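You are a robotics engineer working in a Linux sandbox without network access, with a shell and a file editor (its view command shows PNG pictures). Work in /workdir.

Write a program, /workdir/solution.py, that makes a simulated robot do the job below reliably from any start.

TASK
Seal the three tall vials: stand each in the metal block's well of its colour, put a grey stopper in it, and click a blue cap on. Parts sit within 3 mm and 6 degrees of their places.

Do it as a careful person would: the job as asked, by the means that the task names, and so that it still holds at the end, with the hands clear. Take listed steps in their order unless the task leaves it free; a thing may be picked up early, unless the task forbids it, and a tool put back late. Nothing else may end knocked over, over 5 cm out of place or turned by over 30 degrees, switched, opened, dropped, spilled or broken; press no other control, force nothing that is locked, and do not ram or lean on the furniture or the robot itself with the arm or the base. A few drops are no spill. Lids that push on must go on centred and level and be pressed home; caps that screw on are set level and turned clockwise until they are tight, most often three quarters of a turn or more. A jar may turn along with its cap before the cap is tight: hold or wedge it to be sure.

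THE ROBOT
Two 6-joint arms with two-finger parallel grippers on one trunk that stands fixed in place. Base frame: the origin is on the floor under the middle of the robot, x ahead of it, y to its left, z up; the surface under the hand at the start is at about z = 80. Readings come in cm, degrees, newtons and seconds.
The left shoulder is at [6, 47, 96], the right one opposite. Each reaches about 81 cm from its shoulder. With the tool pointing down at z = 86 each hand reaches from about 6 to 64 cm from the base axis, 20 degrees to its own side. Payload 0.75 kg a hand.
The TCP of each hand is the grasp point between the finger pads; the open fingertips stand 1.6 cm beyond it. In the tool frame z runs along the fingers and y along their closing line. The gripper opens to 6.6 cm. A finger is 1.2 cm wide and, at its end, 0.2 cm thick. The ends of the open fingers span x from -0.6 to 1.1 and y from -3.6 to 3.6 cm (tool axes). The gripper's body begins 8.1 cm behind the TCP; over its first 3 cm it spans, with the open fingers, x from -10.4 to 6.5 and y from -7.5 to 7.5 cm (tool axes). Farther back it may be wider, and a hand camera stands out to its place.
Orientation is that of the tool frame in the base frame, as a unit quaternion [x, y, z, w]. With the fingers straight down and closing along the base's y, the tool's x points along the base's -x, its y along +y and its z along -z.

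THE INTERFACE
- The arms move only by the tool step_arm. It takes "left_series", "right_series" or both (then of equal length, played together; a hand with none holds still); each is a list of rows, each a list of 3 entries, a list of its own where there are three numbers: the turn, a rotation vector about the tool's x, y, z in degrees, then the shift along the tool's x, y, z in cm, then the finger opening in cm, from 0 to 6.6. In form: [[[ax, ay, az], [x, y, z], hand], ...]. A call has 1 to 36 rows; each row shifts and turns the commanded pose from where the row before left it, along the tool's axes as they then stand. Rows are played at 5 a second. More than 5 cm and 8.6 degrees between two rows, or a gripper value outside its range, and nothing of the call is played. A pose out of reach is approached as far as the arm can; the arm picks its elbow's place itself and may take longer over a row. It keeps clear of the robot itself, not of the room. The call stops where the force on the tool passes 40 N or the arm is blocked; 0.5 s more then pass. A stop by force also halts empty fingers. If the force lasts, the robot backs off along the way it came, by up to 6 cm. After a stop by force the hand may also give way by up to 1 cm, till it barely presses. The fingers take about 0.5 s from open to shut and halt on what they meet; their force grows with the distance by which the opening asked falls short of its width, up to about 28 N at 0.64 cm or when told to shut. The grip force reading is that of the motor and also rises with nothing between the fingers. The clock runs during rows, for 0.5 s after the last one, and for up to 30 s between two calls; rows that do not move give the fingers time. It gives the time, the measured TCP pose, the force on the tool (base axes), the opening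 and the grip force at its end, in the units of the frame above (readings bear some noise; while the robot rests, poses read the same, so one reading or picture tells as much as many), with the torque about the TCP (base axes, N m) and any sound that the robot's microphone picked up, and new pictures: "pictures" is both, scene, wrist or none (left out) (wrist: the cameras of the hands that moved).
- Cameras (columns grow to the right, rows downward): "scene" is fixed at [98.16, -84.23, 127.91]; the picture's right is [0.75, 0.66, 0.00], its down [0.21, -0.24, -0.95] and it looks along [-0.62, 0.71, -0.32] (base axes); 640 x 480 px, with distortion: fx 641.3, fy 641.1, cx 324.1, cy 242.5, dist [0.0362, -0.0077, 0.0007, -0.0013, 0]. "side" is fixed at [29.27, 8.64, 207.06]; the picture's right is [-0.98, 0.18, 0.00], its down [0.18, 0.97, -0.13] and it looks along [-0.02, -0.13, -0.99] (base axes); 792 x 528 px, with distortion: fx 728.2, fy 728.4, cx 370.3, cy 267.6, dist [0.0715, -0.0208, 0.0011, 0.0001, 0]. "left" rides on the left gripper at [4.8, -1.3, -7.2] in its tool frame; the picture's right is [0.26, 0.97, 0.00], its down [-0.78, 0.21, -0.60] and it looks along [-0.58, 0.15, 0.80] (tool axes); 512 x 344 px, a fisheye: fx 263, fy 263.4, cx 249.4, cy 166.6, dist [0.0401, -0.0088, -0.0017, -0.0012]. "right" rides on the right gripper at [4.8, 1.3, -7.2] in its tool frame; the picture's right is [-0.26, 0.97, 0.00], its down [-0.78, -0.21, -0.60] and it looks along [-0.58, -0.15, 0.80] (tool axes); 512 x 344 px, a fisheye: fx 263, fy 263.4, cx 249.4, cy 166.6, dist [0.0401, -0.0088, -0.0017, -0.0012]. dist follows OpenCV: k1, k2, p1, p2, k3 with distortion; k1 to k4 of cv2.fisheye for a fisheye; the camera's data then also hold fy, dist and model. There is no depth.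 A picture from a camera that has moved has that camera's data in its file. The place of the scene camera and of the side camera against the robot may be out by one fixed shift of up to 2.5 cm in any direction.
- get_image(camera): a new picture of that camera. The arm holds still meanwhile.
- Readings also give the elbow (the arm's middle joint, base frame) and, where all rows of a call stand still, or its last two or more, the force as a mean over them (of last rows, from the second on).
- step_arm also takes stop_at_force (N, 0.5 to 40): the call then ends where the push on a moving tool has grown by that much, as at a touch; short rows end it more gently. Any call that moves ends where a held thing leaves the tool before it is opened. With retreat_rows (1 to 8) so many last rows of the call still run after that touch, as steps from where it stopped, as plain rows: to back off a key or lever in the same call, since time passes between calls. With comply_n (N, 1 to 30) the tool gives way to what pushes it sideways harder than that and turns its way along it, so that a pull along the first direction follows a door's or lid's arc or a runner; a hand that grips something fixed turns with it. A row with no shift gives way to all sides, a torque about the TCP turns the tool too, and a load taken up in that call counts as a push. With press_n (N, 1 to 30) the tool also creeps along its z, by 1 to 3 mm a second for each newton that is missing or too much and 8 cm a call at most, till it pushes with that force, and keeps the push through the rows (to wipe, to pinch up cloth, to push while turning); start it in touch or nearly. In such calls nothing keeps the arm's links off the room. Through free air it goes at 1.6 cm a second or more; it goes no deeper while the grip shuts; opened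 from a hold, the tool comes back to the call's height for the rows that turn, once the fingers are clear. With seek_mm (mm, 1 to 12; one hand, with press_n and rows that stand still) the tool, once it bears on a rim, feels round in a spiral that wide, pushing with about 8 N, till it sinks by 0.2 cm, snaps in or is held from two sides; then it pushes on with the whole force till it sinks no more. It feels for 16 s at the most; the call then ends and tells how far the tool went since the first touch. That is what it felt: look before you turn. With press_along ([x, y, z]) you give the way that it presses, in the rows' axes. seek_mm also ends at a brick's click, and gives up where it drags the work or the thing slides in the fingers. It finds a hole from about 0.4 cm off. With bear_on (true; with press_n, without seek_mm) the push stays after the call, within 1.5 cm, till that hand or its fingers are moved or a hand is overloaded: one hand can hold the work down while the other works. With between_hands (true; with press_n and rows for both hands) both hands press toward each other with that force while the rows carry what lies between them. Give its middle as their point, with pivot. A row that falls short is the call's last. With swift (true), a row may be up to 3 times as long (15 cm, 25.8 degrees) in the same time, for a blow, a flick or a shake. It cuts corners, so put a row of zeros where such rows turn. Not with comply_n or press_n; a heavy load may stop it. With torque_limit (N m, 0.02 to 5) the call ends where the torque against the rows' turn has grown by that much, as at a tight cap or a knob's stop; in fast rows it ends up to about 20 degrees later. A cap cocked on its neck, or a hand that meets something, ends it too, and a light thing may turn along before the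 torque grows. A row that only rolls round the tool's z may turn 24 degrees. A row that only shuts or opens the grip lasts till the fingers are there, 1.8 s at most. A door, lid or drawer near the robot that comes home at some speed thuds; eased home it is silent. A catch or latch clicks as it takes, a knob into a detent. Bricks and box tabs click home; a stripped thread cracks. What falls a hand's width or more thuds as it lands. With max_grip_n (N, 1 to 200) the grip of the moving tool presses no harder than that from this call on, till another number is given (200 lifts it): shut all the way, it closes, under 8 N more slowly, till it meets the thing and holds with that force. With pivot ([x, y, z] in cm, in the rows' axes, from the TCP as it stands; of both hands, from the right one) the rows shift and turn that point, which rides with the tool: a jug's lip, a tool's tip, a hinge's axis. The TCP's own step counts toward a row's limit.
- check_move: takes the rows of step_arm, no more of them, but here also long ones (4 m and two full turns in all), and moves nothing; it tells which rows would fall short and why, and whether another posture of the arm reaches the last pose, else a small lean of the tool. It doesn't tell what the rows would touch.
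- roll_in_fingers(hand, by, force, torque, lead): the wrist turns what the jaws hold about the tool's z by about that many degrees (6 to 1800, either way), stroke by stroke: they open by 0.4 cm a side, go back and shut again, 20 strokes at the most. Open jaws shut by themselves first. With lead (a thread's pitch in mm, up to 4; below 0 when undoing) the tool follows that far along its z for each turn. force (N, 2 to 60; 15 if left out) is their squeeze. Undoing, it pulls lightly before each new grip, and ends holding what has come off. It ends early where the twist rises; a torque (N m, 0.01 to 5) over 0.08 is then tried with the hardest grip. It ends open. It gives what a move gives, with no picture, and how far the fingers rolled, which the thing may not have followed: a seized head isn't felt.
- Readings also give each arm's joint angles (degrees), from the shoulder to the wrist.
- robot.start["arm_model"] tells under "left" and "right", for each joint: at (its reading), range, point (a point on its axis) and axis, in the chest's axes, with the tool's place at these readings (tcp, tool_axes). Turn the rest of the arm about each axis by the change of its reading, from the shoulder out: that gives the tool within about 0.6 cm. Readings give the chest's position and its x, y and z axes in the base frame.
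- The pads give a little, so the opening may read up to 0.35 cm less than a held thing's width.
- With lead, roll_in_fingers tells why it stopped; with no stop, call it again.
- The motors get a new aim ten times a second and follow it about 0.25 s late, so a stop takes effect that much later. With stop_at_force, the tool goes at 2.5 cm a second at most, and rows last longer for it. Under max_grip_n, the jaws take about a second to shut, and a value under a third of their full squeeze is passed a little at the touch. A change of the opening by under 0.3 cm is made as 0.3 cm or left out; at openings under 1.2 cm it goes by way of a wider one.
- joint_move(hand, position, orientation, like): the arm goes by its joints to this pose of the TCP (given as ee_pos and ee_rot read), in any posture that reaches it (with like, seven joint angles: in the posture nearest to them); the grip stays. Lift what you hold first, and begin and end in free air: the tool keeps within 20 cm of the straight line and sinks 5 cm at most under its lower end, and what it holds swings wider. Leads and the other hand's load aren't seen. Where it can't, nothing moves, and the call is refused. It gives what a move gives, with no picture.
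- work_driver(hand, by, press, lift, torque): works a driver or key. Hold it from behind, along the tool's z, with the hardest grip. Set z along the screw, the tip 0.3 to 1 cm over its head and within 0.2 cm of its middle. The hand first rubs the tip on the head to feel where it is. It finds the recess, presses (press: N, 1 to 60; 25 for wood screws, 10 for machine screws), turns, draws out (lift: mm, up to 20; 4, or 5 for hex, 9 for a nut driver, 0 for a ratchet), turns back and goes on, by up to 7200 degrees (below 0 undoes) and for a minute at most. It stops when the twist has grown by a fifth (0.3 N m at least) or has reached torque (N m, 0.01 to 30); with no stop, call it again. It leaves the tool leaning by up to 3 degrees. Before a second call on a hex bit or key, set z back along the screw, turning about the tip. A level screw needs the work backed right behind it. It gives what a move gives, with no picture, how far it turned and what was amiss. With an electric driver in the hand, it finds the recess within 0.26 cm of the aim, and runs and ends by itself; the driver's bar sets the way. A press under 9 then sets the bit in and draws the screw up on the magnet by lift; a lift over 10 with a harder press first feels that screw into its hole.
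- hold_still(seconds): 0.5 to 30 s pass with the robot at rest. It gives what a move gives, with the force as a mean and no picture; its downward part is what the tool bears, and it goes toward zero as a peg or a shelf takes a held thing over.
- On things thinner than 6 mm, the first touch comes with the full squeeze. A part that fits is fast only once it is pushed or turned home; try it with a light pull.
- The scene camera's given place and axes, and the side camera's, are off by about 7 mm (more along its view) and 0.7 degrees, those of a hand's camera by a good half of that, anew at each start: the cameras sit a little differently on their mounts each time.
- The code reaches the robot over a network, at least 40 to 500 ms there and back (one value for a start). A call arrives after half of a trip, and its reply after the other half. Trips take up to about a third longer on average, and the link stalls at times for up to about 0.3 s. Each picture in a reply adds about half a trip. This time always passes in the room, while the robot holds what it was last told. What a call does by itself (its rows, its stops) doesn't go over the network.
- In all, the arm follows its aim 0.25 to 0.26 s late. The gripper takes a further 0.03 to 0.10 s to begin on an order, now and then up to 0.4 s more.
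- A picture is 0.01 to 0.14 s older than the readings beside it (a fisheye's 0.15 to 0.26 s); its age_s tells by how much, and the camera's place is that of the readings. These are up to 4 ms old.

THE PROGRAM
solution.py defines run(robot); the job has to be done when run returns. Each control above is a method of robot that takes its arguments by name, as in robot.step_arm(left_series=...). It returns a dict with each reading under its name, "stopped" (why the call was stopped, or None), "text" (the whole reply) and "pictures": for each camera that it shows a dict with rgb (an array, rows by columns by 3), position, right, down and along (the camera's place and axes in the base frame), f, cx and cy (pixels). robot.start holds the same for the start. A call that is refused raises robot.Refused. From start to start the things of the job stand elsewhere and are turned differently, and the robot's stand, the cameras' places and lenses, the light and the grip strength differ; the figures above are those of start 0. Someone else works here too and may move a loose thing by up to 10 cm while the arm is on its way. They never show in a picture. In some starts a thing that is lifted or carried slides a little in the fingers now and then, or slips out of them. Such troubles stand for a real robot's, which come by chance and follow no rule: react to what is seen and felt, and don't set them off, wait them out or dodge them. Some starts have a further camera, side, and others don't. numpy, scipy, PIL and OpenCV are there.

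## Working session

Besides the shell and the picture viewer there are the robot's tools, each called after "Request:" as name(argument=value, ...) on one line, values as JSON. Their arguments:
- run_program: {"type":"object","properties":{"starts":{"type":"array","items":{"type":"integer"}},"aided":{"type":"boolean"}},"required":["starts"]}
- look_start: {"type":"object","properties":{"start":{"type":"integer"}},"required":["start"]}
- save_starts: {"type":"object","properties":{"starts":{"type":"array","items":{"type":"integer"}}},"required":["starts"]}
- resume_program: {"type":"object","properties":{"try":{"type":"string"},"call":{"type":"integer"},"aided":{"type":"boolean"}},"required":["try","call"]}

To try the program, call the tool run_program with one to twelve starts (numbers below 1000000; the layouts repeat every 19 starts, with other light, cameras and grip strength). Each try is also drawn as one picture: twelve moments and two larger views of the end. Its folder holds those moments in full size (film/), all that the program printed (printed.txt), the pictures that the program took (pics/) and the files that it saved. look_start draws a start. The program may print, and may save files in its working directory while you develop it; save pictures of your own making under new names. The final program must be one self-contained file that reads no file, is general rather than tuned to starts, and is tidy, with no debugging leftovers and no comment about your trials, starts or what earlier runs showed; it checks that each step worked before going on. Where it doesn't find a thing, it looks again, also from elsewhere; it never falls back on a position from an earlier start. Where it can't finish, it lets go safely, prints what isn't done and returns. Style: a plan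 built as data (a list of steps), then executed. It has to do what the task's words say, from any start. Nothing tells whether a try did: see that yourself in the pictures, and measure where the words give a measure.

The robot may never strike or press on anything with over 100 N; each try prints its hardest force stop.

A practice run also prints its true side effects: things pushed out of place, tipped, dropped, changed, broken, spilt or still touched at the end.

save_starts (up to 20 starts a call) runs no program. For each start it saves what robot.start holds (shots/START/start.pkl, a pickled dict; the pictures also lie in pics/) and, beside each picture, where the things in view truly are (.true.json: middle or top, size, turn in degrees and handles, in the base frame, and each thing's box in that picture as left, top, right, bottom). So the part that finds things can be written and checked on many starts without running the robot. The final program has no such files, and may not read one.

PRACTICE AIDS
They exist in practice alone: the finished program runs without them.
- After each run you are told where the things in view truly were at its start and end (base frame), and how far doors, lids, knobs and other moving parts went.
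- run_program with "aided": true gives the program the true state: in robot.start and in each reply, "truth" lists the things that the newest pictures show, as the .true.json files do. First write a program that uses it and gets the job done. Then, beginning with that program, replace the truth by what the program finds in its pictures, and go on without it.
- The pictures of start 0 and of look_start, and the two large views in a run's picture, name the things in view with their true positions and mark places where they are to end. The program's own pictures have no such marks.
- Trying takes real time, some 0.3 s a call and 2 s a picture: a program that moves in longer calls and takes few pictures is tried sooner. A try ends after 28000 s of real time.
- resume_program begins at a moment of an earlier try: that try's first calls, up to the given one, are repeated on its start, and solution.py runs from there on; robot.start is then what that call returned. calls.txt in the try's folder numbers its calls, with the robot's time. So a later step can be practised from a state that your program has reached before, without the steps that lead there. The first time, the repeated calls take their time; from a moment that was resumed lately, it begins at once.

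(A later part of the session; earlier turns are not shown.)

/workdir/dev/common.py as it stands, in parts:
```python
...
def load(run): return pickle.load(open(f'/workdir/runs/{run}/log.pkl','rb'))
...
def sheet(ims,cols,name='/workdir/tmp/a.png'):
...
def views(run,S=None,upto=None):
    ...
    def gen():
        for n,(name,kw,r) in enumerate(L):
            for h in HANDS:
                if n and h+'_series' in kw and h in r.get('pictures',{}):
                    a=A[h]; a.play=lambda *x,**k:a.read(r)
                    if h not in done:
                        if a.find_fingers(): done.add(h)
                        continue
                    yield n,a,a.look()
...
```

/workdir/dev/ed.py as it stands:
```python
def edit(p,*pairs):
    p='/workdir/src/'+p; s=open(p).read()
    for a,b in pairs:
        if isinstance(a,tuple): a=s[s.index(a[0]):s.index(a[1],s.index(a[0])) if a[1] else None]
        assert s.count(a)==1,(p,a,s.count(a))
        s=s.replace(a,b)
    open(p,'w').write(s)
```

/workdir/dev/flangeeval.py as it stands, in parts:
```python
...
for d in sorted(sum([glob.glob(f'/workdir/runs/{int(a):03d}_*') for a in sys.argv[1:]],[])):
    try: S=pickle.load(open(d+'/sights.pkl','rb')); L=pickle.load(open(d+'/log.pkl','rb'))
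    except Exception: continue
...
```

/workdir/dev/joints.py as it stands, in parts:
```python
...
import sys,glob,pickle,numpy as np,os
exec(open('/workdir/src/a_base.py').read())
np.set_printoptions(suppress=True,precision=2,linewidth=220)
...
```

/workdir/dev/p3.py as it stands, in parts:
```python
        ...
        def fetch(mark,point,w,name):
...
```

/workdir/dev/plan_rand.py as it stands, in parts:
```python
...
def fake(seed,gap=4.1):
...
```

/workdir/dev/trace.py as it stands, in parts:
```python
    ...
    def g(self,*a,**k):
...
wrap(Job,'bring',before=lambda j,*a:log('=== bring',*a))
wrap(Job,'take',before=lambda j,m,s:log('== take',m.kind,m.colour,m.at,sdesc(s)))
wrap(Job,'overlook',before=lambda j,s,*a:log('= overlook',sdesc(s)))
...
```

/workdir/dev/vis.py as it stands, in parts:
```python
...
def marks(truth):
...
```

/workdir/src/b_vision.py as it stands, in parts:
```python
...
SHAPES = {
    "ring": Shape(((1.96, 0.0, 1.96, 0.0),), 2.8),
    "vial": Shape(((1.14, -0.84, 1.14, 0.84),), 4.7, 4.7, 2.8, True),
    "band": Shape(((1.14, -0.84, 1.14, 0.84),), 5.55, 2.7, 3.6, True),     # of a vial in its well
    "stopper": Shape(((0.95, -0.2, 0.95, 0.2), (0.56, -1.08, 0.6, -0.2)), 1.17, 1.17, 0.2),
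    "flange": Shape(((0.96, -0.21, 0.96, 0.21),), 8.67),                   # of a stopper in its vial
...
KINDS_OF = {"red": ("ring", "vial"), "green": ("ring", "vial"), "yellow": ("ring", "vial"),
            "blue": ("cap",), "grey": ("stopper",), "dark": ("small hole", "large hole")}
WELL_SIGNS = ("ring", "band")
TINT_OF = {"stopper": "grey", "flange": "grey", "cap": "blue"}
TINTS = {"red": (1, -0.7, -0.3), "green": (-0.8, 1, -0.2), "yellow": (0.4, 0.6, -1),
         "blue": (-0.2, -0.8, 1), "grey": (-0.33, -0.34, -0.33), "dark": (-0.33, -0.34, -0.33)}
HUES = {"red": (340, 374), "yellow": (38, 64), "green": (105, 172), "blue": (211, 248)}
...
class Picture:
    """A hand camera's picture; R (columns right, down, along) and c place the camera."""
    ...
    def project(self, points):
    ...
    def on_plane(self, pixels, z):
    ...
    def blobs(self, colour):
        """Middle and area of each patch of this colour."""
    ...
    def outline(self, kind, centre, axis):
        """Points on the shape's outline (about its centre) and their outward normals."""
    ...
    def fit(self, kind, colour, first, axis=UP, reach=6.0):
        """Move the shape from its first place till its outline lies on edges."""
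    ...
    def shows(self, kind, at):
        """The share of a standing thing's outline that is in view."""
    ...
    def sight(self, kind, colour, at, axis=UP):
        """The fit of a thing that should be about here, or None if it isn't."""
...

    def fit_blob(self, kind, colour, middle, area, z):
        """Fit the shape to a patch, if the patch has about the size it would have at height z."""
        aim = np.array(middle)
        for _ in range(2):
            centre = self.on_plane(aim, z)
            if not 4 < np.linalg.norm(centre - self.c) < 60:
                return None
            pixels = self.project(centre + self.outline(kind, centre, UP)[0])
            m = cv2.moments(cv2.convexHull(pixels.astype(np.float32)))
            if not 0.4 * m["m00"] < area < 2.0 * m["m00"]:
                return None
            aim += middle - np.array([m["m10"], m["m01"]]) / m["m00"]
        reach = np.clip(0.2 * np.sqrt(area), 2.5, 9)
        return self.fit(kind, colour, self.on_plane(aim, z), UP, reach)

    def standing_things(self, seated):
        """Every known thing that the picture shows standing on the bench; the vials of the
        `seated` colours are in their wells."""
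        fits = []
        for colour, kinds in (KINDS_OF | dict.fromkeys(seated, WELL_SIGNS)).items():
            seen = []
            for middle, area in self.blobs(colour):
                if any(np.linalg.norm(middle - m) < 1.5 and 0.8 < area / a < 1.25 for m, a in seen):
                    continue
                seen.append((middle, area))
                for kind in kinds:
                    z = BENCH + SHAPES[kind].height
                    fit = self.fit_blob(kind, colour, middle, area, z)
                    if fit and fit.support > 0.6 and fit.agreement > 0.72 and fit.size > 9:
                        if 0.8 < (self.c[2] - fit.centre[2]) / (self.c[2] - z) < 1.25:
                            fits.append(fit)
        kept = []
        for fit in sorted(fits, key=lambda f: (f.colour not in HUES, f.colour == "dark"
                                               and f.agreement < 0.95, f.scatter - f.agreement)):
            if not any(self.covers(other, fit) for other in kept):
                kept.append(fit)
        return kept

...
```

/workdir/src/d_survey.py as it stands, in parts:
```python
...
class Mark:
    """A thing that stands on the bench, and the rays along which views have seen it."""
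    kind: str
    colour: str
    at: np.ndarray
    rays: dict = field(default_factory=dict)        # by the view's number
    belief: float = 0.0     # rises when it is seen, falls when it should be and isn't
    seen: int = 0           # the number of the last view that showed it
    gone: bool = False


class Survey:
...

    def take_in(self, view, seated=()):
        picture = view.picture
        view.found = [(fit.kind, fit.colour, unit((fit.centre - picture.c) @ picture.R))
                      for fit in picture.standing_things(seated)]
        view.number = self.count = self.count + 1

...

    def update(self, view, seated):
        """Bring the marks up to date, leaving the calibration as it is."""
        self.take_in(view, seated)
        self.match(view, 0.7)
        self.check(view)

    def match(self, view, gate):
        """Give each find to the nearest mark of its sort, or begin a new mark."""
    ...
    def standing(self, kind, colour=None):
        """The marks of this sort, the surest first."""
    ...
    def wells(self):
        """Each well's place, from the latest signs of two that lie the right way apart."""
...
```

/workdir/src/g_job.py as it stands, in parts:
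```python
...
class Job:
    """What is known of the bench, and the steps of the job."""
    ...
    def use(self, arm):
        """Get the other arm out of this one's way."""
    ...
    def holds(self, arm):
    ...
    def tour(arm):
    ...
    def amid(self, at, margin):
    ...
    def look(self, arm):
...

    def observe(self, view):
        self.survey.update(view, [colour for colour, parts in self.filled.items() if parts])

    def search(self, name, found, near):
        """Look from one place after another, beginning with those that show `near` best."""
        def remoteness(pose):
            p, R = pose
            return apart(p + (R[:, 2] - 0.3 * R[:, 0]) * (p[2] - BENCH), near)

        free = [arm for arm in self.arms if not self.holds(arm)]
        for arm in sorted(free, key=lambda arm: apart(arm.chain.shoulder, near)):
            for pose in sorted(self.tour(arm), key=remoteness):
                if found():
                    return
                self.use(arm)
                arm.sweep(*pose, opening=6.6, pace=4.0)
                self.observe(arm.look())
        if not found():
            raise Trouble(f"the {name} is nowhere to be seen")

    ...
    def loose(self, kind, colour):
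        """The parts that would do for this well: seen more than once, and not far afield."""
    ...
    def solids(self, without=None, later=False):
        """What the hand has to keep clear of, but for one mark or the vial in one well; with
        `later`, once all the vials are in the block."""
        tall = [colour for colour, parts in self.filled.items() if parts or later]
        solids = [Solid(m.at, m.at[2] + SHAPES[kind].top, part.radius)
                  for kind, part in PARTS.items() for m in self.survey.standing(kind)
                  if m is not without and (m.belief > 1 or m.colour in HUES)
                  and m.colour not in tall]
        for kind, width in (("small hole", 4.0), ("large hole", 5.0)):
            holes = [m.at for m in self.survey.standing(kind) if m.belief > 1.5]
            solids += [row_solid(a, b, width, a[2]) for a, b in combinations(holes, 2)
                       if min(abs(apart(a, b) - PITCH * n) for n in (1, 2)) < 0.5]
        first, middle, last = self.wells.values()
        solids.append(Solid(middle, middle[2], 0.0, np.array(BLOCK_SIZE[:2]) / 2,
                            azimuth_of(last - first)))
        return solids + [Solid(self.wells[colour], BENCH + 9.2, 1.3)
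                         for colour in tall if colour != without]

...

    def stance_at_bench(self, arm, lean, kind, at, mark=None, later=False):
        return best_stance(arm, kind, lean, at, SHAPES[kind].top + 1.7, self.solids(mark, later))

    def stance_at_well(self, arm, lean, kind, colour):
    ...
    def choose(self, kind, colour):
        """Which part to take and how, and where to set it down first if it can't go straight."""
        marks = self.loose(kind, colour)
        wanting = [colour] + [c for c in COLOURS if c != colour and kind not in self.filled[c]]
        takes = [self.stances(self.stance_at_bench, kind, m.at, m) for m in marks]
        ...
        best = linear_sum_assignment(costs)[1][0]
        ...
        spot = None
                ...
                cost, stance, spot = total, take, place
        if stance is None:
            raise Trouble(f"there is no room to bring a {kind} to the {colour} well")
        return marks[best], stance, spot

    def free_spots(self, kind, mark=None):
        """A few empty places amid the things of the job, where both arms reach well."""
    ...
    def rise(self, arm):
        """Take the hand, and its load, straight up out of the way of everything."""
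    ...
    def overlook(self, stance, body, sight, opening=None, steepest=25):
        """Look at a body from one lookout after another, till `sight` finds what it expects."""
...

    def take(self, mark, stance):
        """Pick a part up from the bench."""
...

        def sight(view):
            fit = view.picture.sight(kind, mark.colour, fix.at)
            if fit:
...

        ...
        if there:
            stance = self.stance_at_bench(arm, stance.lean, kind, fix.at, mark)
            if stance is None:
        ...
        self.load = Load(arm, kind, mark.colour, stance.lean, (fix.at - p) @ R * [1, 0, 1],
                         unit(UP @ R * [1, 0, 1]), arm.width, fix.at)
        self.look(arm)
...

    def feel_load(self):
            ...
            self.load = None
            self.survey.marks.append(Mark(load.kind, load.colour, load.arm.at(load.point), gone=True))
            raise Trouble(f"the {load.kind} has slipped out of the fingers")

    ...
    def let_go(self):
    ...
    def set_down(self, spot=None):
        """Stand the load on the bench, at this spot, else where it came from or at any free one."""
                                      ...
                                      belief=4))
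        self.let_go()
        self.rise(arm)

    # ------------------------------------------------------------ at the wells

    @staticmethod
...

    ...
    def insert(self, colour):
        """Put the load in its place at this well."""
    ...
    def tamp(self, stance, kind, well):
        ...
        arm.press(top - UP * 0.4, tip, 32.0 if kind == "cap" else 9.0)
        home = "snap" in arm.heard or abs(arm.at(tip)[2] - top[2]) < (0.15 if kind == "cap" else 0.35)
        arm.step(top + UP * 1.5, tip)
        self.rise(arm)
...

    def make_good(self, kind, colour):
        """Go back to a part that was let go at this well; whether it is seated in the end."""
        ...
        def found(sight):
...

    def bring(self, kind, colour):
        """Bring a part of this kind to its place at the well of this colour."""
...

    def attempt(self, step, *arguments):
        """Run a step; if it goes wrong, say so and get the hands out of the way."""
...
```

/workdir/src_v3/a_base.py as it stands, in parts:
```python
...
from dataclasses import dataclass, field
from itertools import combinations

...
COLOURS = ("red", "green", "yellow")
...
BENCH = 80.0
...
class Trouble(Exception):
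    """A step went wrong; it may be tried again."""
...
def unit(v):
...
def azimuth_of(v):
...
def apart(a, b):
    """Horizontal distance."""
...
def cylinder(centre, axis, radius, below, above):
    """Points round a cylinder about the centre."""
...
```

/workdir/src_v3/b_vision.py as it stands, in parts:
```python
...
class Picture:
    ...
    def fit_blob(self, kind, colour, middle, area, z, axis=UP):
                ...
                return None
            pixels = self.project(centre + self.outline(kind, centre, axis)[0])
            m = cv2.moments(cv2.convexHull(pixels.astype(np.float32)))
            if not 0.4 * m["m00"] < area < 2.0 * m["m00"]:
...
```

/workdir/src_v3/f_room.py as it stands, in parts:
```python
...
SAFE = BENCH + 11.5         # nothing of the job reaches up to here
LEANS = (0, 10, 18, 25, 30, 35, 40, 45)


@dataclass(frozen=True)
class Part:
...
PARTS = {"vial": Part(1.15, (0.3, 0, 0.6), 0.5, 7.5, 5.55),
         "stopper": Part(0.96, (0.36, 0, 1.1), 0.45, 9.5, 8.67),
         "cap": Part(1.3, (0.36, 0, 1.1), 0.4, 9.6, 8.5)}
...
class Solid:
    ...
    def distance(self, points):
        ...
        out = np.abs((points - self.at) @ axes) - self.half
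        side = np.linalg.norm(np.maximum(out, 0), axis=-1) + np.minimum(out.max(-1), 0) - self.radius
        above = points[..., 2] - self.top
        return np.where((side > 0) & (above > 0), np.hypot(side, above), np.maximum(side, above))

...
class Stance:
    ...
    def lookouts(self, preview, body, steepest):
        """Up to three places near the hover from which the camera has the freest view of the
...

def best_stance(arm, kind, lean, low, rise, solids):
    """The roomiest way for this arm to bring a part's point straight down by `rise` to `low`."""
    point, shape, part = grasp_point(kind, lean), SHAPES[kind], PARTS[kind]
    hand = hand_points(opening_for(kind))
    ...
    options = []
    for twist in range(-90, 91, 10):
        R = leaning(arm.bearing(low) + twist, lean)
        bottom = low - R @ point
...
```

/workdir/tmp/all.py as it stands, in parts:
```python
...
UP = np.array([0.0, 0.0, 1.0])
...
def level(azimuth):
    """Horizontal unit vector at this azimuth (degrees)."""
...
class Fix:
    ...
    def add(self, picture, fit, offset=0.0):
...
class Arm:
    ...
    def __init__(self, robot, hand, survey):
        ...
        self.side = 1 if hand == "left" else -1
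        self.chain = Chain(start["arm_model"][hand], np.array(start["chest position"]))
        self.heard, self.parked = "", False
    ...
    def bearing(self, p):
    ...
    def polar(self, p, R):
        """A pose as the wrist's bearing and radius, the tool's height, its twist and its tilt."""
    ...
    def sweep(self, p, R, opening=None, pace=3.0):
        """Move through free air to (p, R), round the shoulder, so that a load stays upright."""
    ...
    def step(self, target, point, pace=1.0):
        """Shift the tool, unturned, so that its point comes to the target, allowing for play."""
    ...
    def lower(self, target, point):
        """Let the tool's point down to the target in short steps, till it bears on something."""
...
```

```bash
cd /workdir; python3 - <<'E'
import pickle,numpy as np
L=pickle.load(open('runs/026_start7/log.pkl','rb')); last=None
for i,(n,kw,r) in enumerate(L[:262]):
    T=[(np.round(t['centre'],1).tolist(),t.get('tilt')) for t in r.get('truth') or [] if 'rubber' in t['name'] and np.hypot(t['centre'][0]-33,t['centre'][1]-4.5)<6]
    if T and T!=last: print(i,T); last=T
E
grep -n "FAKE\|== take\|TROUBLE\|mark stopper" runs/026_start7/log.txt | head -30 | cut -c1-140; grep -n "FAKE move stop\|== take stop\|TROUBLE the stop" runs/026_start{0,13}/log.txt | cut -c1-140
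```

```text
0 [([35.9, 4.3, 80.7], 0)]
206 [([30.6, 5.0, 80.8], 63)]
207 [([29.8, 5.0, 80.8], 66)]
261 [([29.9, 4.9, 80.8], 70)]
72:  mark stopper grey [23.84 -3.53] 9 4
73:  mark stopper grey [26.25 17.58] 5 4
74:  mark stopper grey [36.01  4.68] 12 4
75:  mark stopper grey [86.85 34.42] 1 1.0
76:  mark stopper grey [87.14 21.1 ] 1 1.0
77:  mark stopper grey [87.62 10.99] 1 1.0
78:  mark stopper grey [75.25 32.62] 1 1.0
79:  mark stopper grey [85.94 17.44] 1 1.0
80:  mark stopper grey [91.4  15.25] 1 1.0
81:  mark stopper grey [ 81.57 -26.11] 1 1.0
89:FAKE move vial [40.54 18.8  84.7 ] believed [44.14 21.49 84.7 ]
90:== take vial yellow [44.14 21.49 84.7 ] left lean 18 twist 0 cost 0.4
99:!!! TROUBLE the vial is no longer there
101:== take vial yellow [40.58 18.78 84.7 ] left lean 18 twist 0 cost 0.4
190:== take vial green [34.91 10.32 84.7 ] left lean 0 twist 30 cost 0.3
219:FAKE block [1.94 1.41 0.  ]
231:!!! TROUBLE the block has been moved
313:== take vial red [29.88  9.72 84.7 ] left lean 0 twist 0 cost 0.0
398:FAKE move stopper [36.01  4.68 81.17] believed [35.9  -0.12 81.17]
399:== take stopper grey [35.9  -0.12 81.17] left lean 18 twist 44 cost 0.7
407:!!! TROUBLE the stopper is no longer there
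409:== take stopper grey [35.99  4.66 81.17] left lean 18 twist 45 cost 0.6
418:!!! TROUBLE the stopper is no longer there
424:== take stopper grey [26.25 17.58 81.17] left lean 18 twist 58 cost 1.1
505:FAKE move stopper [23.84 -3.53 81.17] believed [27.96 -4.35 81.17]
506:== take stopper grey [27.96 -4.35 81.17] left lean 10 twist 0 cost 0.1
514:!!! TROUBLE the stopper is no longer there
516:== take stopper grey [29.54  5.5  81.17] left lean 10 twist -11 cost 1.9
542:!!! TROUBLE the fingers have missed the stopper
548:== take stopper grey [23.82 -3.54 81.17] left lean 10 twist 0 cost 0.1
runs/026_start0/log.txt:390:== take stopper grey [42.46 13.18 81.17] left lean 18 twist 0 cost 0.4
runs/026_start0/log.txt:400:!!! TROUBLE the stopper is no longer there
runs/026_start0/log.txt:406:== take stopper grey [32.74 -0.98 81.17] left lean 18 twist 0 cost 0.4
runs/026_start0/log.txt:496:FAKE move stopper [ 43.54 -27.04  81.17] believed [ 45.75 -30.19  81.17]
runs/026_start0/log.txt:497:== take stopper grey [ 45.75 -30.19  81.17] right lean 10 twist 0 cost 0.1
runs/026_start0/log.txt:506:!!! TROUBLE the stopper is no longer there
runs/026_start0/log.txt:508:== take stopper grey [ 43.57 -27.07  81.17] right lean 10 twist 0 cost 0.1
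runs/026_start0/log.txt:621:FAKE move stopper [42.52 20.49 81.17] believed [40.01 17.29 81.17]
runs/026_start0/log.txt:622:== take stopper grey [40.01 17.29 81.17] left lean 0 twist 0 cost 0.0
runs/026_start0/log.txt:631:!!! TROUBLE the stopper is no longer there
runs/026_start0/log.txt:633:== take stopper grey [42.43 20.5  81.17] left lean 0 twist 0 cost 0.0
runs/026_start0/log.txt:691:== take stopper grey [23.99  5.92 81.17] right lean 10 twist 0 cost 0.1
runs/026_start13/log.txt:372:FAKE move stopper [34.49 -1.28 81.17] believed [34.68  4.28 81.17]
runs/026_start13/log.txt:373:== take stopper grey [34.68  4.28 81.17] right lean 18 twist -44 cost 0.6
runs/026_start13/log.txt:381:!!! TROUBLE the stopper is no longer there
runs/026_start13/log.txt:383:== take stopper grey [34.51 -1.23 81.17] right lean 18 twist -23 cost 0.5
runs/026_start13/log.txt:392:!!! TROUBLE the stopper is no longer there
runs/026_start13/log.txt:398:== take stopper grey [ 30.48 -19.74  81.17] right lean 10 twist -54 cost 1.9
runs/026_start13/log.txt:479:FAKE move stopper [24.3   0.15 81.17] believed [23.71  1.66 81.17]
runs/026_start13/log.txt:480:== take stopper grey [23.71  1.66 81.17] left lean 10 twist 0 cost 0.1
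runs/026_start13/log.txt:489:!!! TROUBLE the stopper is no longer there
runs/026_start13/log.txt:491:== take stopper grey [24.34  0.16 81.17] left lean 10 twist 0 cost 0.1
runs/026_start13/log.txt:572:FAKE move stopper [33.82 -6.65 81.17] believed [24.16 -4.38 81.17]
runs/026_start13/log.txt:573:== take stopper grey [24.16 -4.38 81.17] right lean 10 twist 0 cost 0.1
runs/026_start13/log.txt:582:!!! TROUBLE the stopper is no longer there
runs/026_start13/log.txt:584:== take stopper grey [33.81 -6.67 81.17] right lean 10 twist 0 cost 0.7
```

```bash
cd /workdir; sed -n 409,424p runs/026_start7/log.txt | cut -c1-170; sed -n 383,393p runs/026_start13/log.txt | cut -c1-170; python3 dev/show.py 3 0.9 26:7 204 206 207 209 251 254 2>&1 | tail -1; python3 - <<'E'
import pickle,numpy as np
for run,x in (('026_start13',(35.3,-1.4)),('026_start0',(42.4,13.3)),('024_start62',None),('023_start55',(26.6,-7)),('023_start56',(28.8,-22.8)),('024_start55',None)):
    L=pickle.load(open(f'runs/{run}/log.pkl','rb')); seen=[]
    for i,(n,kw,r) in enumerate(L):
        for t in r.get('truth') or []:
            if ('rubber' in t['name'] or 'snap' in t['name']) and t['centre'][2]<81.2:
                k=(t['name'][0],*np.round(t['centre'],1).tolist())
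                if not any(s[0]==k[0] and np.hypot(s[1]-k[1],s[2]-k[2])<.35 for s in seen):
                    seen.append(k)
                    if i>60: print(run,i,k,t.get('tilt'))
E
```

```text
== take stopper grey [35.99  4.66 81.17] left lean 18 twist 45 cost 0.6
= overlook left lean 18 twist 45 cost 0.6
#203 step l 3  [34.01, 1.44, 93.36] F [5.8, -11.3, 0.5] w 3.39 0.0 t 357.5   
#204 step l 2 P [33.99, 1.45, 93.37] F [4.8, -11.2, -0.5] w 3.39 0.1 t 358.7   
  fix stopper [35.98  4.69 81.24] fit-fix [-0.24 -0.07  0.48] 0.97 0.97 0.20 fix-true (array([0.08, 0.39, 0.07]), 0)
#205 step l 2  [35.52, 3.77, 93.47] F [5.8, -11.2, -0.5] w 3.39 0.0 t 360.5   
#206 step l 8  [35.53, 4.1, 84.43] F [0.9, -1.2, 2.6] w 3.39 0.0 t 362.9   
  stepped [ 0.01 -0.09 -0.05]
#207 step l 2 P [35.51, 4.18, 84.32] F [0.5, -1.2, 4.0] w 3.39 0.0 t 364.1   
!!! TROUBLE the stopper is no longer there
#208 step l 7  [35.48, 4.13, 87.9] F [-0.5, -0.5, -5.8] w 3.39 0.1 t 366.5   
  stepped [-0.02 -0.02  0.1 ]
#209 step l 5  [35.63, 3.88, 93.05] F [-0.1, -1.4, -4.8] w 3.39 0.1 t 368.2   
  stepped [ 0.14 -0.25 -0.21]
=== bring stopper yellow
== take stopper grey [26.25 17.58 81.17] left lean 18 twist 58 cost 1.1
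== take stopper grey [34.51 -1.23 81.17] right lean 18 twist -23 cost 0.5
= overlook right lean 18 twist -23 cost 0.5
#192 step r 3  [31.87, 0.21, 93.4] F [5.3, 12.3, -0.2] w 3.4 0.0 t 331.9   
#193 step r 2 P [31.83, 0.2, 93.39] F [4.7, 11.6, -1.2] w 3.4 0.1 t 332.9   
  fix stopper [34.46 -1.28 81.24] fit-fix [-0.23 -0.05  0.45] 1.00 1.00 0.22 fix-true (array([-0.84,  0.12,  0.07]), 0)
#194 step r 1  [34.65, -0.82, 94.07] F [-4.8, -9.6, -2.0] w 3.4 0.1 t 334.5   
#195 step r 8  [34.75, -0.31, 84.47] F [0.6, 1.9, 3.6] w 3.4 0.0 t 336.8   
  stepped [ 0.    0.22 -0.27]
#196 step r 2 P [34.7, -0.42, 84.28] F [-1.3, -1.2, 0.9] w 3.4 0.1 t 337.9   
!!! TROUBLE the stopper is no longer there
#197 step r 7  [34.81, -0.38, 87.84] F [0.8, 0.0, -5.3] w 3.4 0.0 t 340.1   
026_start13 195 ('r', 34.6, -6.8, 80.7) 0
026_start0 199 ('r', 42.3, 20.4, 80.8) 12
026_start0 333 ('r', 23.8, 6.1, 81.1) 1
024_start62 172 ('r', 26.9, -1.8, 80.7) 0
023_start55 183 ('r', 29.8, -3.6, 80.7) 0
023_start55 184 ('r', 30.6, -2.7, 80.7) 0
023_start56 264 ('r', 25.9, -25.9, 80.7) 1
023_start56 265 ('r', 23.5, -28.4, 80.7) 0
024_start55 391 ('s', 28.5, -15.4, 80.7) 0
```

```bash
cd /workdir/dev; cat > lying.py <<'E'
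from common import *
import time
d='/workdir/runs/026_start7'; S=pickle.load(open(d+'/sights.pkl','rb')); L=pickle.load(open(d+'/log.pkl','rb'))
print([t for t in L[256][2]['truth'] if 'rubber' in t['name']][0]); print(np.round(L[0][2]['arm_model']['left']['range']))
at=np.array([29.7,5.4,80.95]); ims=[]; done=set()
for s in S:
    if s['n']<207 or s['n'] in done: continue
    done.add(s['n'])
    pic=Picture(list(L[s['n']][2]['pictures'].values())[0]); pic.c,pic.R=s['c'],s['R']; pic.hidden=np.unpackbits(s['hidden']).reshape(pic.hidden.shape)
    if pic.shows('stopper',at)<.9 or np.linalg.norm(at-pic.c)>25: continue
    t=time.time(); R=[]
    for az in range(0,360,15):
        ax=level(az)*.9135+UP*.4067; f=pic.sight('stopper','grey',at,ax)
        R.append((f.agreement-f.scatter/2 if f else 0,az,f,ax))
    up=pic.sight('stopper','grey',at); R.sort(key=lambda r:-r[0]); sc,az,f,ax=R[0]
    print(s['n'],'d %.0f'%np.linalg.norm(at-pic.c),'up',up and round(up.agreement,2),[(r[1],round(r[2].agreement,2),round(r[2].scatter,2)) for r in R[:4] if r[2]],f and f.centre,'%.2fs'%(time.time()-t))
    uv=pic.project(at); k=4; u0=np.clip((uv-40).astype(int),0,[432,264])
    im=cv2.resize(np.clip(pic.rgb,0,255).astype(np.uint8)[u0[1]:u0[1]+80,u0[0]:u0[0]+80,::-1],None,fx=k,fy=k,interpolation=cv2.INTER_CUBIC).copy()
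    if f:
        for u in (pic.project(f.centre+pic.outline('stopper',f.centre,ax)[0])-u0+.5)*k-.5: cv2.circle(im,tuple(np.round(u).astype(int)),1,(255,0,255),-1)
    cv2.putText(im,f"{s['n']} {az}",(3,14),0,.5,(0,0,255),1); ims.append(im)
sheet(ims[:12],4)
E
python3 lying.py 2>&1 | sed 's/np.float64//g' | cut -c1-220
```

```text
{'name': 'rubber stopper', 'centre': [42.3, -0.3, 88.2], 'size': [1.9, 1.9, 1.4], 'yaw': 116.0, 'tilt': 0, 'foot_top_z': [87.5, 88.9]}
[[-175.  175.]
 [-104.   70.]
 [   0.    0.]
 [   2.  178.]
 [-175.  175.]
 [-105.  126.]
 [-175.  175.]]
211 d 23 up 0.82 [(165, (0.92), (0.25)), (150, (0.92), (0.32)), (90, (0.9), (0.3)), (180, (0.9), (0.29))] [29.63  5.42 80.78] 0.46s
247 d 21 up 0.9 [(180, (0.97), (0.25)), (165, (0.97), (0.36)), (270, (0.78), (0.41)), (195, (0.79), (0.46))] [29.41  5.33 81.23] 0.47s
251 d 20 up 0.72 [(180, (0.83), (0.31)), (75, (0.86), (0.37)), (165, (0.86), (0.41)), (60, (0.73), (0.41))] [29.54  5.43 81.15] 0.48s
254 d 12 up None [(180, (0.78), (0.32)), (90, (0.68), (0.49)), (105, (0.58), (0.33)), (165, (0.62), (0.46))] [29.51  5.46 81.09] 0.62s
256 d 11 up 0.58 [(180, (0.8), (0.33)), (165, (0.77), (0.51)), (90, (0.69), (0.36)), (105, (0.56), (0.4))] [29.5   5.47 81.07] 0.57s
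269 d 14 up 0.77 [(210, (0.98), (0.33)), (225, (0.94), (0.26)), (195, (0.91), (0.24)), (180, (0.86), (0.38))] [29.5   5.13 81.08] 0.55s
271 d 13 up 0.75 [(195, (0.93), (0.24)), (210, (0.97), (0.34)), (225, (0.87), (0.22)), (180, (0.86), (0.37))] [29.46  5.13 81.12] 0.59s
324 d 21 up 0.63 [(195, (0.89), (0.23)), (90, (0.83), (0.39)), (75, (0.74), (0.43)), (180, (0.67), (0.31))] [29.61  5.23 81.15] 0.50s
327 d 12 up None [(195, (0.87), (0.3)), (180, (0.66), (0.41)), (90, (0.58), (0.41)), (105, (0.55), (0.47))] [29.55  5.27 81.15] 0.66s
361 d 21 up 0.58 [(195, (0.91), (0.2)), (90, (0.88), (0.37)), (165, (0.73), (0.4)), (180, (0.67), (0.31))] [29.61  5.25 81.26] 0.48s
364 d 12 up None [(195, (0.91), (0.31)), (90, (0.66), (0.48)), (180, (0.56), (0.45))] [29.56  5.33 81.13] 0.72s
398 d 21 up 0.62 [(195, (0.91), (0.23)), (90, (0.82), (0.34)), (165, (0.76), (0.33)), (180, (0.64), (0.25))] [29.6   5.26 81.28] 0.50s
401 d 12 up 0.58 [(195, (0.92), (0.32)), (90, (0.71), (0.46)), (165, (0.66), (0.39)), (180, (0.59), (0.34))] [29.58  5.29 81.16] 0.56s
403 d 11 up None [(195, (0.97), (0.32)), (180, (0.57), (0.44)), (165, (0.56), (0.51))] [29.59  5.3  81.16] 0.63s
437 d 22 up 0.7 [(195, (0.91), (0.22)), (90, (0.82), (0.28)), (165, (0.73), (0.4)), (180, (0.7), (0.35))] [29.58  5.27 81.23] 0.51s
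440 d 12 up 0.59 [(195, (0.94), (0.26)), (90, (0.69), (0.46)), (180, (0.61), (0.37)), (105, (0.65), (0.48))] [29.61  5.25 81.11] 0.62s
474 d 21 up 0.62 [(195, (0.88), (0.2)), (90, (0.82), (0.27)), (180, (0.67), (0.29)), (165, (0.7), (0.43))] [29.6   5.24 81.18] 0.45s
477 d 12 up 0.59 [(195, (0.97), (0.32)), (180, (0.66), (0.36)), (90, (0.7), (0.46)), (165, (0.58), (0.41))] [29.56  5.27 81.11] 0.63s
```

View /workdir/tmp/a.png

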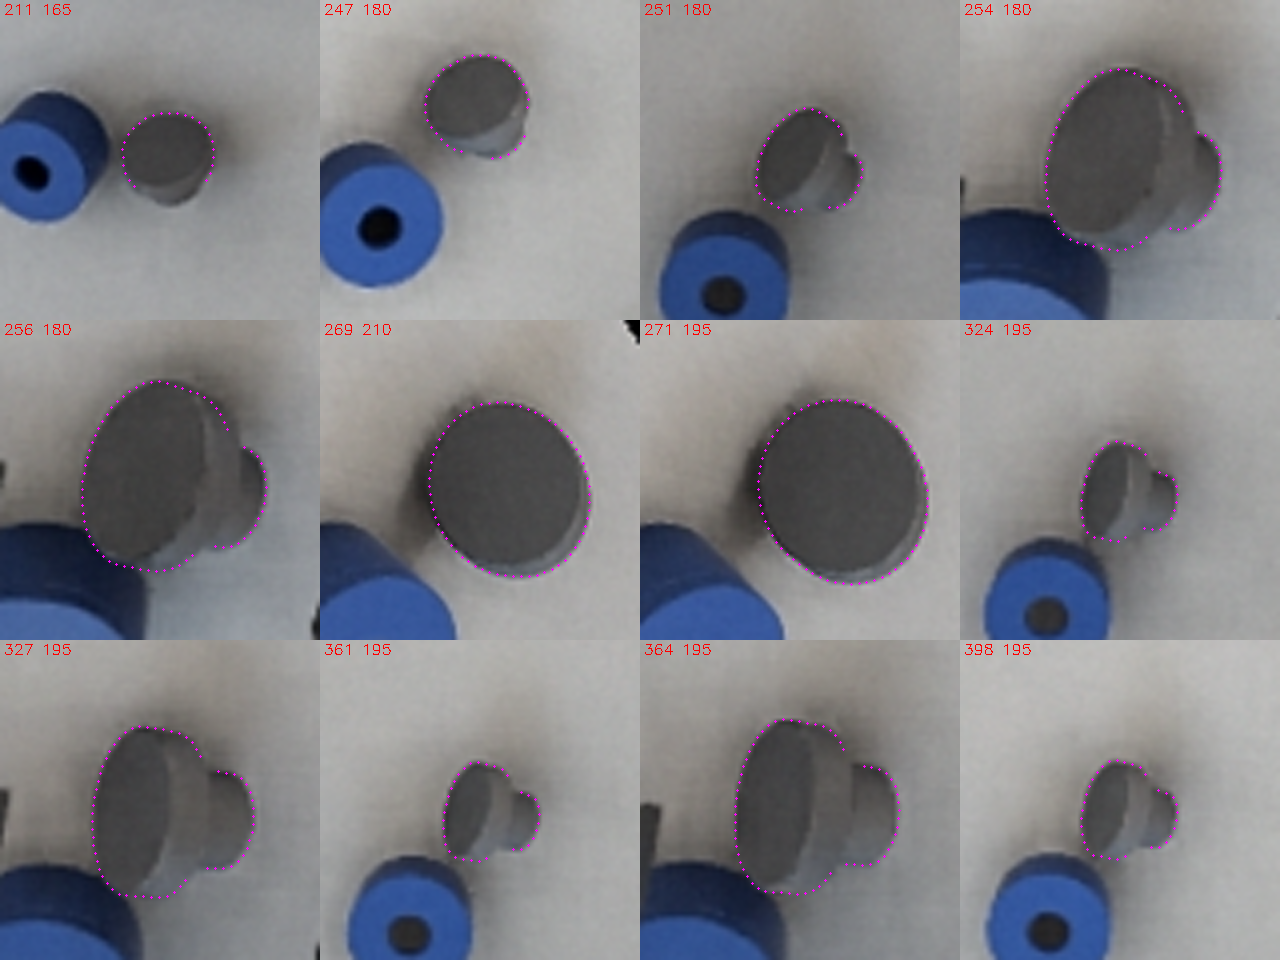

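```bash
cd /workdir/dev; rm -rf ../src_v4; cp -r ../src ../src_v4; python3 - <<'E'
from ed import edit
edit('b_vision.py',
('''WELL_SIGNS = ("ring", "band")
''','''WELL_SIGNS = ("ring", "band")
TOPPLED = [unit(level(a) + 0.445 * UP) for a in range(0, 360, 15)]      # a stopper's axis on its side
'''),
('''area, z):''','''area, z, axis):'''),
('''self.outline(kind, centre, UP)[0])
            m =''','''self.outline(kind, centre, axis)[0])
            m ='''),
(('''        return self.fit(kind, colour, self.on_plane(aim, z), UP''','''        kept = []'''),
'''        fit = self.fit(kind, colour, self.on_plane(aim, z), axis, reach)
        if fit and fit.support > 0.6 and fit.agreement > 0.72 and fit.size > 9:
            if 0.8 < (self.c[2] - fit.centre[2]) / (self.c[2] - z) < 1.25:
                return fit
        return None

    def things(self, seated, toppled):
        """Every known thing that the picture shows on the bench.  The vials of the `seated`
        colours are in their wells; with `toppled`, stoppers may lie on their sides."""
        fits = []
        for colour, kinds in (KINDS_OF | dict.fromkeys(seated, WELL_SIGNS)).items():
            seen, axes = [], [UP] + TOPPLED[::2] * (toppled and colour == "grey")
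            for middle, area in self.blobs(colour):
                if any(np.linalg.norm(middle - m) < 1.5 and 0.8 < area / a < 1.25 for m, a in seen):
                    continue
                seen.append((middle, area))
                tries = (self.fit_blob(kind, colour, middle, area, axis)
                         for kind in kinds for axis in axes)
                fits += filter(None, tries)
'''),
('''area, z, axis):
        """Fit the shape to a patch, if the patch has about the size it would have at height z."""
        aim = np.array(middle)
''','''area, axis):
        """Fit the shape to a patch, if the patch has the size that it would have on the bench."""
        aim, z = np.array(middle), BENCH + SHAPES[kind].height
'''))
edit('d_survey.py',
('''    gone: bool = False
''','''    late: bool = False      # it wasn't there at first
    gone: bool = False
'''),
('''seated=()):''','''seated=(), toppled=False):'''),
('''standing_things(seated)]''','''things(seated, toppled)]'''),
('''view, seated):
        """Bring''','''view, seated, toppled):
        """Bring'''),
('''        self.take_in(view, seated)
        self.match(view, 0.7)
''','''        known = len(self.marks)
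        self.take_in(view, seated, toppled)
        self.match(view, 0.7)
        for mark in self.marks[known:]:
            mark.late = True
'''))
edit('f_room.py',
('''LEANS = (0, 10, 18, 25, 30, 35, 40, 45)
''','''LEANS = (0, 10, 18, 25, 30, 35, 40, 45)
# The hand's lean to take a toppled stopper, and the lean that then stands it up.
TURNOVERS = ((-30, 30), (-22, 35), (-14, 38), (38, -22), (30, -25), (22, -30))
'''),
('''rise, solids):
    """The roomiest way for this arm to bring a part's point straight down by `rise` to `low`."""
''','''rise, solids, axis=UP):
    """The roomiest way for this arm to bring a part's point straight down by `rise` to `low`.
    The fingers close square to the part's axis."""
'''),
('''    for twist in range(-90, 91, 10):
''','''    along = (azimuth_of(-lean * axis) - arm.bearing(low) + 180) % 360 - 180
    for twist in range(-90, 91, 10) if axis is UP else [along]:
'''),
('''        side = np.linalg.norm(np.maximum(out, 0), axis=-1) + np.minimum(out.max(-1), 0) - self.radius
        above = points[..., 2] - self.top
''','''        side = np.linalg.norm(np.maximum(out, 0), axis=-1) + np.minimum(out.max(-1), 0)
        side, above = side - self.radius, points[..., 2] - self.top
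'''))
edit('a_base.py',('import combinations','import combinations, product'))
edit('g_job.py',
(('''    def observe(self, view):''','''        if not found():'''),
'''    def observe(self, view, toppled=False):
        seated = [colour for colour, parts in self.filled.items() if parts]
        self.survey.update(view, seated, toppled)

    def search(self, name, found, near):
        """Unless the thing is known, look from five places or more, beginning with those that
        show `near` best."""
        def remoteness(place):
            arm, (p, R) = place
            return (apart(arm.chain.shoulder, near),
                    apart(p + (R[:, 2] - 0.3 * R[:, 0]) * (p[2] - BENCH), near))

        places = [(arm, pose) for arm in self.arms if not self.holds(arm)
                  for pose in self.tour(arm)]
        for count, (arm, pose) in enumerate(sorted(places, key=remoteness)):
            if not 0 < count < 5 and found():
                return
            self.use(arm)
            arm.sweep(*pose, opening=6.6, pace=4.0)
            self.observe(arm.look(), toppled=name == "stopper")
'''),
('''(m.belief > 1 or m.colour in HUES)''','''(m.belief > 1 or len(m.rays) > 2 or m.colour in HUES)'''),
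('''mark=None, later=False):
        return best_stance(arm, kind, lean, at, SHAPES[kind].top + 1.7, self.solids(mark, later))
''','''mark=None, later=False, axis=UP):
        solids = self.solids(mark, later)
        return best_stance(arm, kind, lean, at, SHAPES[kind].top + 1.7, solids, axis)
'''),
('''        if stance is None:
            raise Trouble(f"there is no room to bring''','''        if stance is None:
            marks[best].belief = 1      # it has to be seen again
            raise Trouble(f"there is no room to bring'''),
('''    def take(self, mark, stance):''','''    def take(self, mark, stance, axis=UP):'''),
('''view.picture.sight(kind, mark.colour, fix.at)''','''view.picture.sight(kind, mark.colour, fix.at, axis)'''),
('''stance.lean, kind, fix.at, mark)''','''stance.lean, kind, fix.at, mark, axis=axis)'''),
('''unit(UP @ R * [1, 0, 1])''','''unit(axis @ R * [1, 0, 1])'''),
('''            self.survey.marks.append(Mark(load.kind, load.colour, load.arm.at(load.point), gone=True))
''','''            place = load.arm.at(load.point)
            self.survey.marks.append(Mark(load.kind, load.colour, place, gone=True))
'''),
(('''        self.survey.marks.append(Mark(load.kind, load.colour,
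''','''        self.let_go()'''),
'''        place = np.r_[arm.at(load.point)[:2], BENCH + SHAPES[load.kind].height]
        self.survey.marks.append(Mark(load.kind, load.colour, place, belief=4))
'''),
('''    # ------------------------------------------------------------ at the wells
''','''    def lie_of(self, mark, stance):
        """The axis of a stopper, from how its outline fits in the views from three lookouts."""
        views = []
        self.overlook(stance, cylinder(mark.at, UP, 1.5, 1.0, 1.0), views.append, 6.6, 12)

        def score(axis):
            fits = [view.picture.sight(mark.kind, mark.colour, mark.at, axis) for view in views]
            return sum(fit.agreement - fit.scatter / 2 for fit in fits if fit)

        return max([UP] + TOPPLED, key=lambda axis: score(axis) + 0.1 * (axis is UP))

    def stand_up(self, mark, axis):
        """Take a toppled stopper by its flange, tip the hand over and set it down upright."""
        mark.at, ways = np.r_[mark.at[:2], BENCH + PARTS[mark.kind].radius], []
        for arm, (before, after) in product(self.arms, TURNOVERS):
            take = self.stance_at_bench(arm, before, mark.kind, mark.at, mark, axis=axis)
            for spot in self.free_spots(mark.kind, mark) if take else ():
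                if leave := self.stance_at_bench(arm, after, mark.kind, spot, mark):
                    ways.append((take.cost + leave.cost, take, after, spot))
        if not ways:
            raise Trouble("there is no room to stand a toppled stopper up")
        take, lean, spot = min(ways, key=lambda way: way[0])[1:]
        self.take(mark, take, axis)
        self.load.lean, self.load.failures = lean, 2
        self.set_down(spot)

    # ------------------------------------------------------------ at the wells
'''),
('''        home = "snap" in arm.heard or abs(arm.at(tip)[2] - top[2]) < (0.15 if kind == "cap" else 0.35)
''','''        miss = abs(arm.at(tip)[2] - top[2])
        home = "snap" in arm.heard or miss < (0.15 if kind == "cap" else 0.35)
'''),
(('''    def bring(self, kind, colour):''','''    def attempt('''),
'''    def fetch(self, kind, colour):
        """Get a part for this well into the fingers, by way of the bench where it has to be."""
        for _ in range(4):
            lost = [m.at for m in self.survey.marks if m.kind == kind and m.gone]
            self.search(kind, lambda: self.loose(kind, colour), (lost or [self.wells[colour]])[-1])
            mark, stance, spot = self.choose(kind, colour)
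            axis = self.lie_of(mark, stance) if kind == "stopper" and mark.late else UP
            if axis is not UP:
                self.stand_up(mark, axis)
                continue
            self.take(mark, stance)
            self.released.discard((kind, colour))
            if spot is None:
                return
            self.set_down(spot)
        raise Trouble(f"the {kind} doesn't come to hand")

    def bring(self, kind, colour):
        """Bring a part of this kind to its place at the well of this colour."""
        load, released = self.load, (kind, colour) in self.released
        if load and (load.failures > 1 or released
                     or (load.kind, load.colour) != (kind, TINT_OF.get(kind, colour))):
            self.set_down()
        if not (released and self.make_good(kind, colour)):
            if self.load is None:
                self.fetch(kind, colour)
            self.insert(colour)
        self.filled[colour].append(kind)

'''))
E
sed -i "s/wrap(Job,'take',before=lambda j,m,s:/wrap(Job,'lie_of',after=lambda j,r,m,s:log('== lie_of',m.at,r,true_of('stopper','grey',m.at)))\nwrap(Job,'take',before=lambda j,m,s,*a:/" trace.py
cat > plan_top.py <<'E'
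from plan_rand import *
import collections
C=collections.Counter()
for s in range(int(sys.argv[1]),int(sys.argv[2])):
    job,o,b,yaw=fake(s,3.5); g=np.random.default_rng(s)
    for c in COLOURS: job.filled[c].append('vial')
    for m in job.survey.standing('stopper'):
        axis=TOPPLED[g.integers(24)]; got=[]
        def tk(m,st,axis): got.append((st.lean,round(st.arm.polar(st.hover,st.R)[3]),round(st.cost,1))); job.load=type('L',(),{})()
        job.take=tk; job.set_down=lambda spot:None
        try: job.stand_up(m,axis); C['ok']+=1
        except Trouble: C['no']+=1; print(s,m.at[:2].round(),round(azimuth_of(axis)),'block',b[:2].round(),round(yaw),len(job.free_spots('stopper',m)))
        job.load=None
print(C)
E
python3 plan_top.py 0 25
```

```text
2 [ 30. -10.] 90 block [29. -3.] -10 4
4 [57. 16.] -30 block [44. 17.] -80 4
4 [39.  9.] -45 block [44. 17.] -80 4
5 [53.  6.] -120 block [51. -9.] -93 4
5 [42. -3.] -75 block [51. -9.] -93 4
7 [48. -9.] -30 block [36.  8.] 164 4
8 [36. 12.] 75 block [43.  5.] -92 4
9 [53. 26.] -60 block [53. 18.] 192 4
9 [45.  8.] -15 block [53. 18.] 192 4
10 [ 57. -18.] -30 block [45.  1.] 96 4
10 [ 55. -15.] 90 block [45.  1.] 96 4
11 [25.  6.] 45 block [40.  7.] 166 4
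11 [39. 20.] -75 block [40.  7.] 166 4
13 [33. 23.] -45 block [41. 11.] 184 4
13 [43. 19.] -75 block [41. 11.] 184 4
15 [36.  6.] -30 block [50. 12.] 97 4
17 [41. -8.] -60 block [51. -8.] -92 4
20 [35. -4.] 90 block [42. -0.] 77 4
23 [46.  1.] 0 block [50.  8.] -10 4
23 [50. 18.] -120 block [50.  8.] -10 4
Counter({'ok': 55, 'no': 20})
```

```bash
cd /workdir/dev; python3 - <<'E'
from ed import edit
edit('f_room.py',
('''# The hand's lean to take a toppled stopper, and the lean that then stands it up.
TURNOVERS = ((-30, 30), (-22, 35), (-14, 38), (38, -22), (30, -25), (22, -30))
''','''# The hand's lean to take a toppled stopper, and the lean that then stands it up; with the same
# lean for both it is only laid where there is more room.
TURNOVERS = ((-30, 30), (-22, 35), (-14, 38), (38, -22), (30, -25), (22, -30),
             (-10, -10), (-1, -1), (1, 1), (10, 10), (20, 20), (30, 30))
'''))
edit('g_job.py',
('''ways.append((take.cost + leave.cost, take, after, spot))''','''ways.append(((before == after, take.cost + leave.cost), take, after, spot))'''),
('''place, belief=4))''','''place, belief=4, late=True))'''))
E
python3 plan_top.py 0 25
cat > topple.py <<'E'
# practice only: lays stoppers on their sides before the job
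G=np.random.default_rng(int.from_bytes(__import__('os').urandom(4),'little'))
_fetch=Job.fetch; DONE=set()
def fetch(j,kind,colour):
    if kind=='stopper' and colour not in DONE:
        DONE.add(colour)
        ms=[m for m in j.loose(kind,colour) if not m.late]
        for _ in range(60 if ms else 0):
            m=ms[G.integers(len(ms))]; arm=j.arms[G.integers(2)]; before,after=[(35,-20),(-20,35)][G.integers(2)]
            take=j.stance_at_bench(arm,before,kind,m.at,m); spot=m.at+level(G.uniform(0,360))*G.uniform(3,8); az=level(G.uniform(0,360))
            if not take or spot[0]<j.area[:,0,0].min() or not j.amid(spot,2) or min(s.distance(spot) for s in j.solids(m))<2.5: continue
            leave=j.stance_at_bench(arm,after,kind,spot,m,axis=az)
            if not leave or leave.cost>4 or take.cost>4: continue
            j.take(m,take); load=j.load
            arm.sweep(leave.hover,leave.R); arm.step(spot+UP*1.5,load.point,pace=1.5); arm.lower(spot-UP*.05,load.point); j.let_go(); j.rise(arm)
            j.survey.marks.append(Mark(kind,'grey',m.at,belief=4)); log('FAKE topple',spot)
            others=[x for x in j.loose(kind,colour) if x is not j.survey.marks[-1]]
            break
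    return _fetch(j,kind,colour)
Job.fetch=fetch
E
cd ..; dev/mk.sh dev/trace.py dev/topple.py
```

```text
4 [57. 16.] -30 block [44. 17.] -80 4
4 [39.  9.] -45 block [44. 17.] -80 4
5 [53.  6.] -120 block [51. -9.] -93 4
8 [36. 12.] 75 block [43.  5.] -92 4
10 [ 57. -18.] -30 block [45.  1.] 96 4
10 [ 55. -15.] 90 block [45.  1.] 96 4
13 [33. 23.] -45 block [41. 11.] 184 4
20 [35. -4.] 90 block [42. -0.] 77 4
23 [46.  1.] 0 block [50.  8.] -10 4
Counter({'ok': 66, 'no': 9})
1726 solution.py
```

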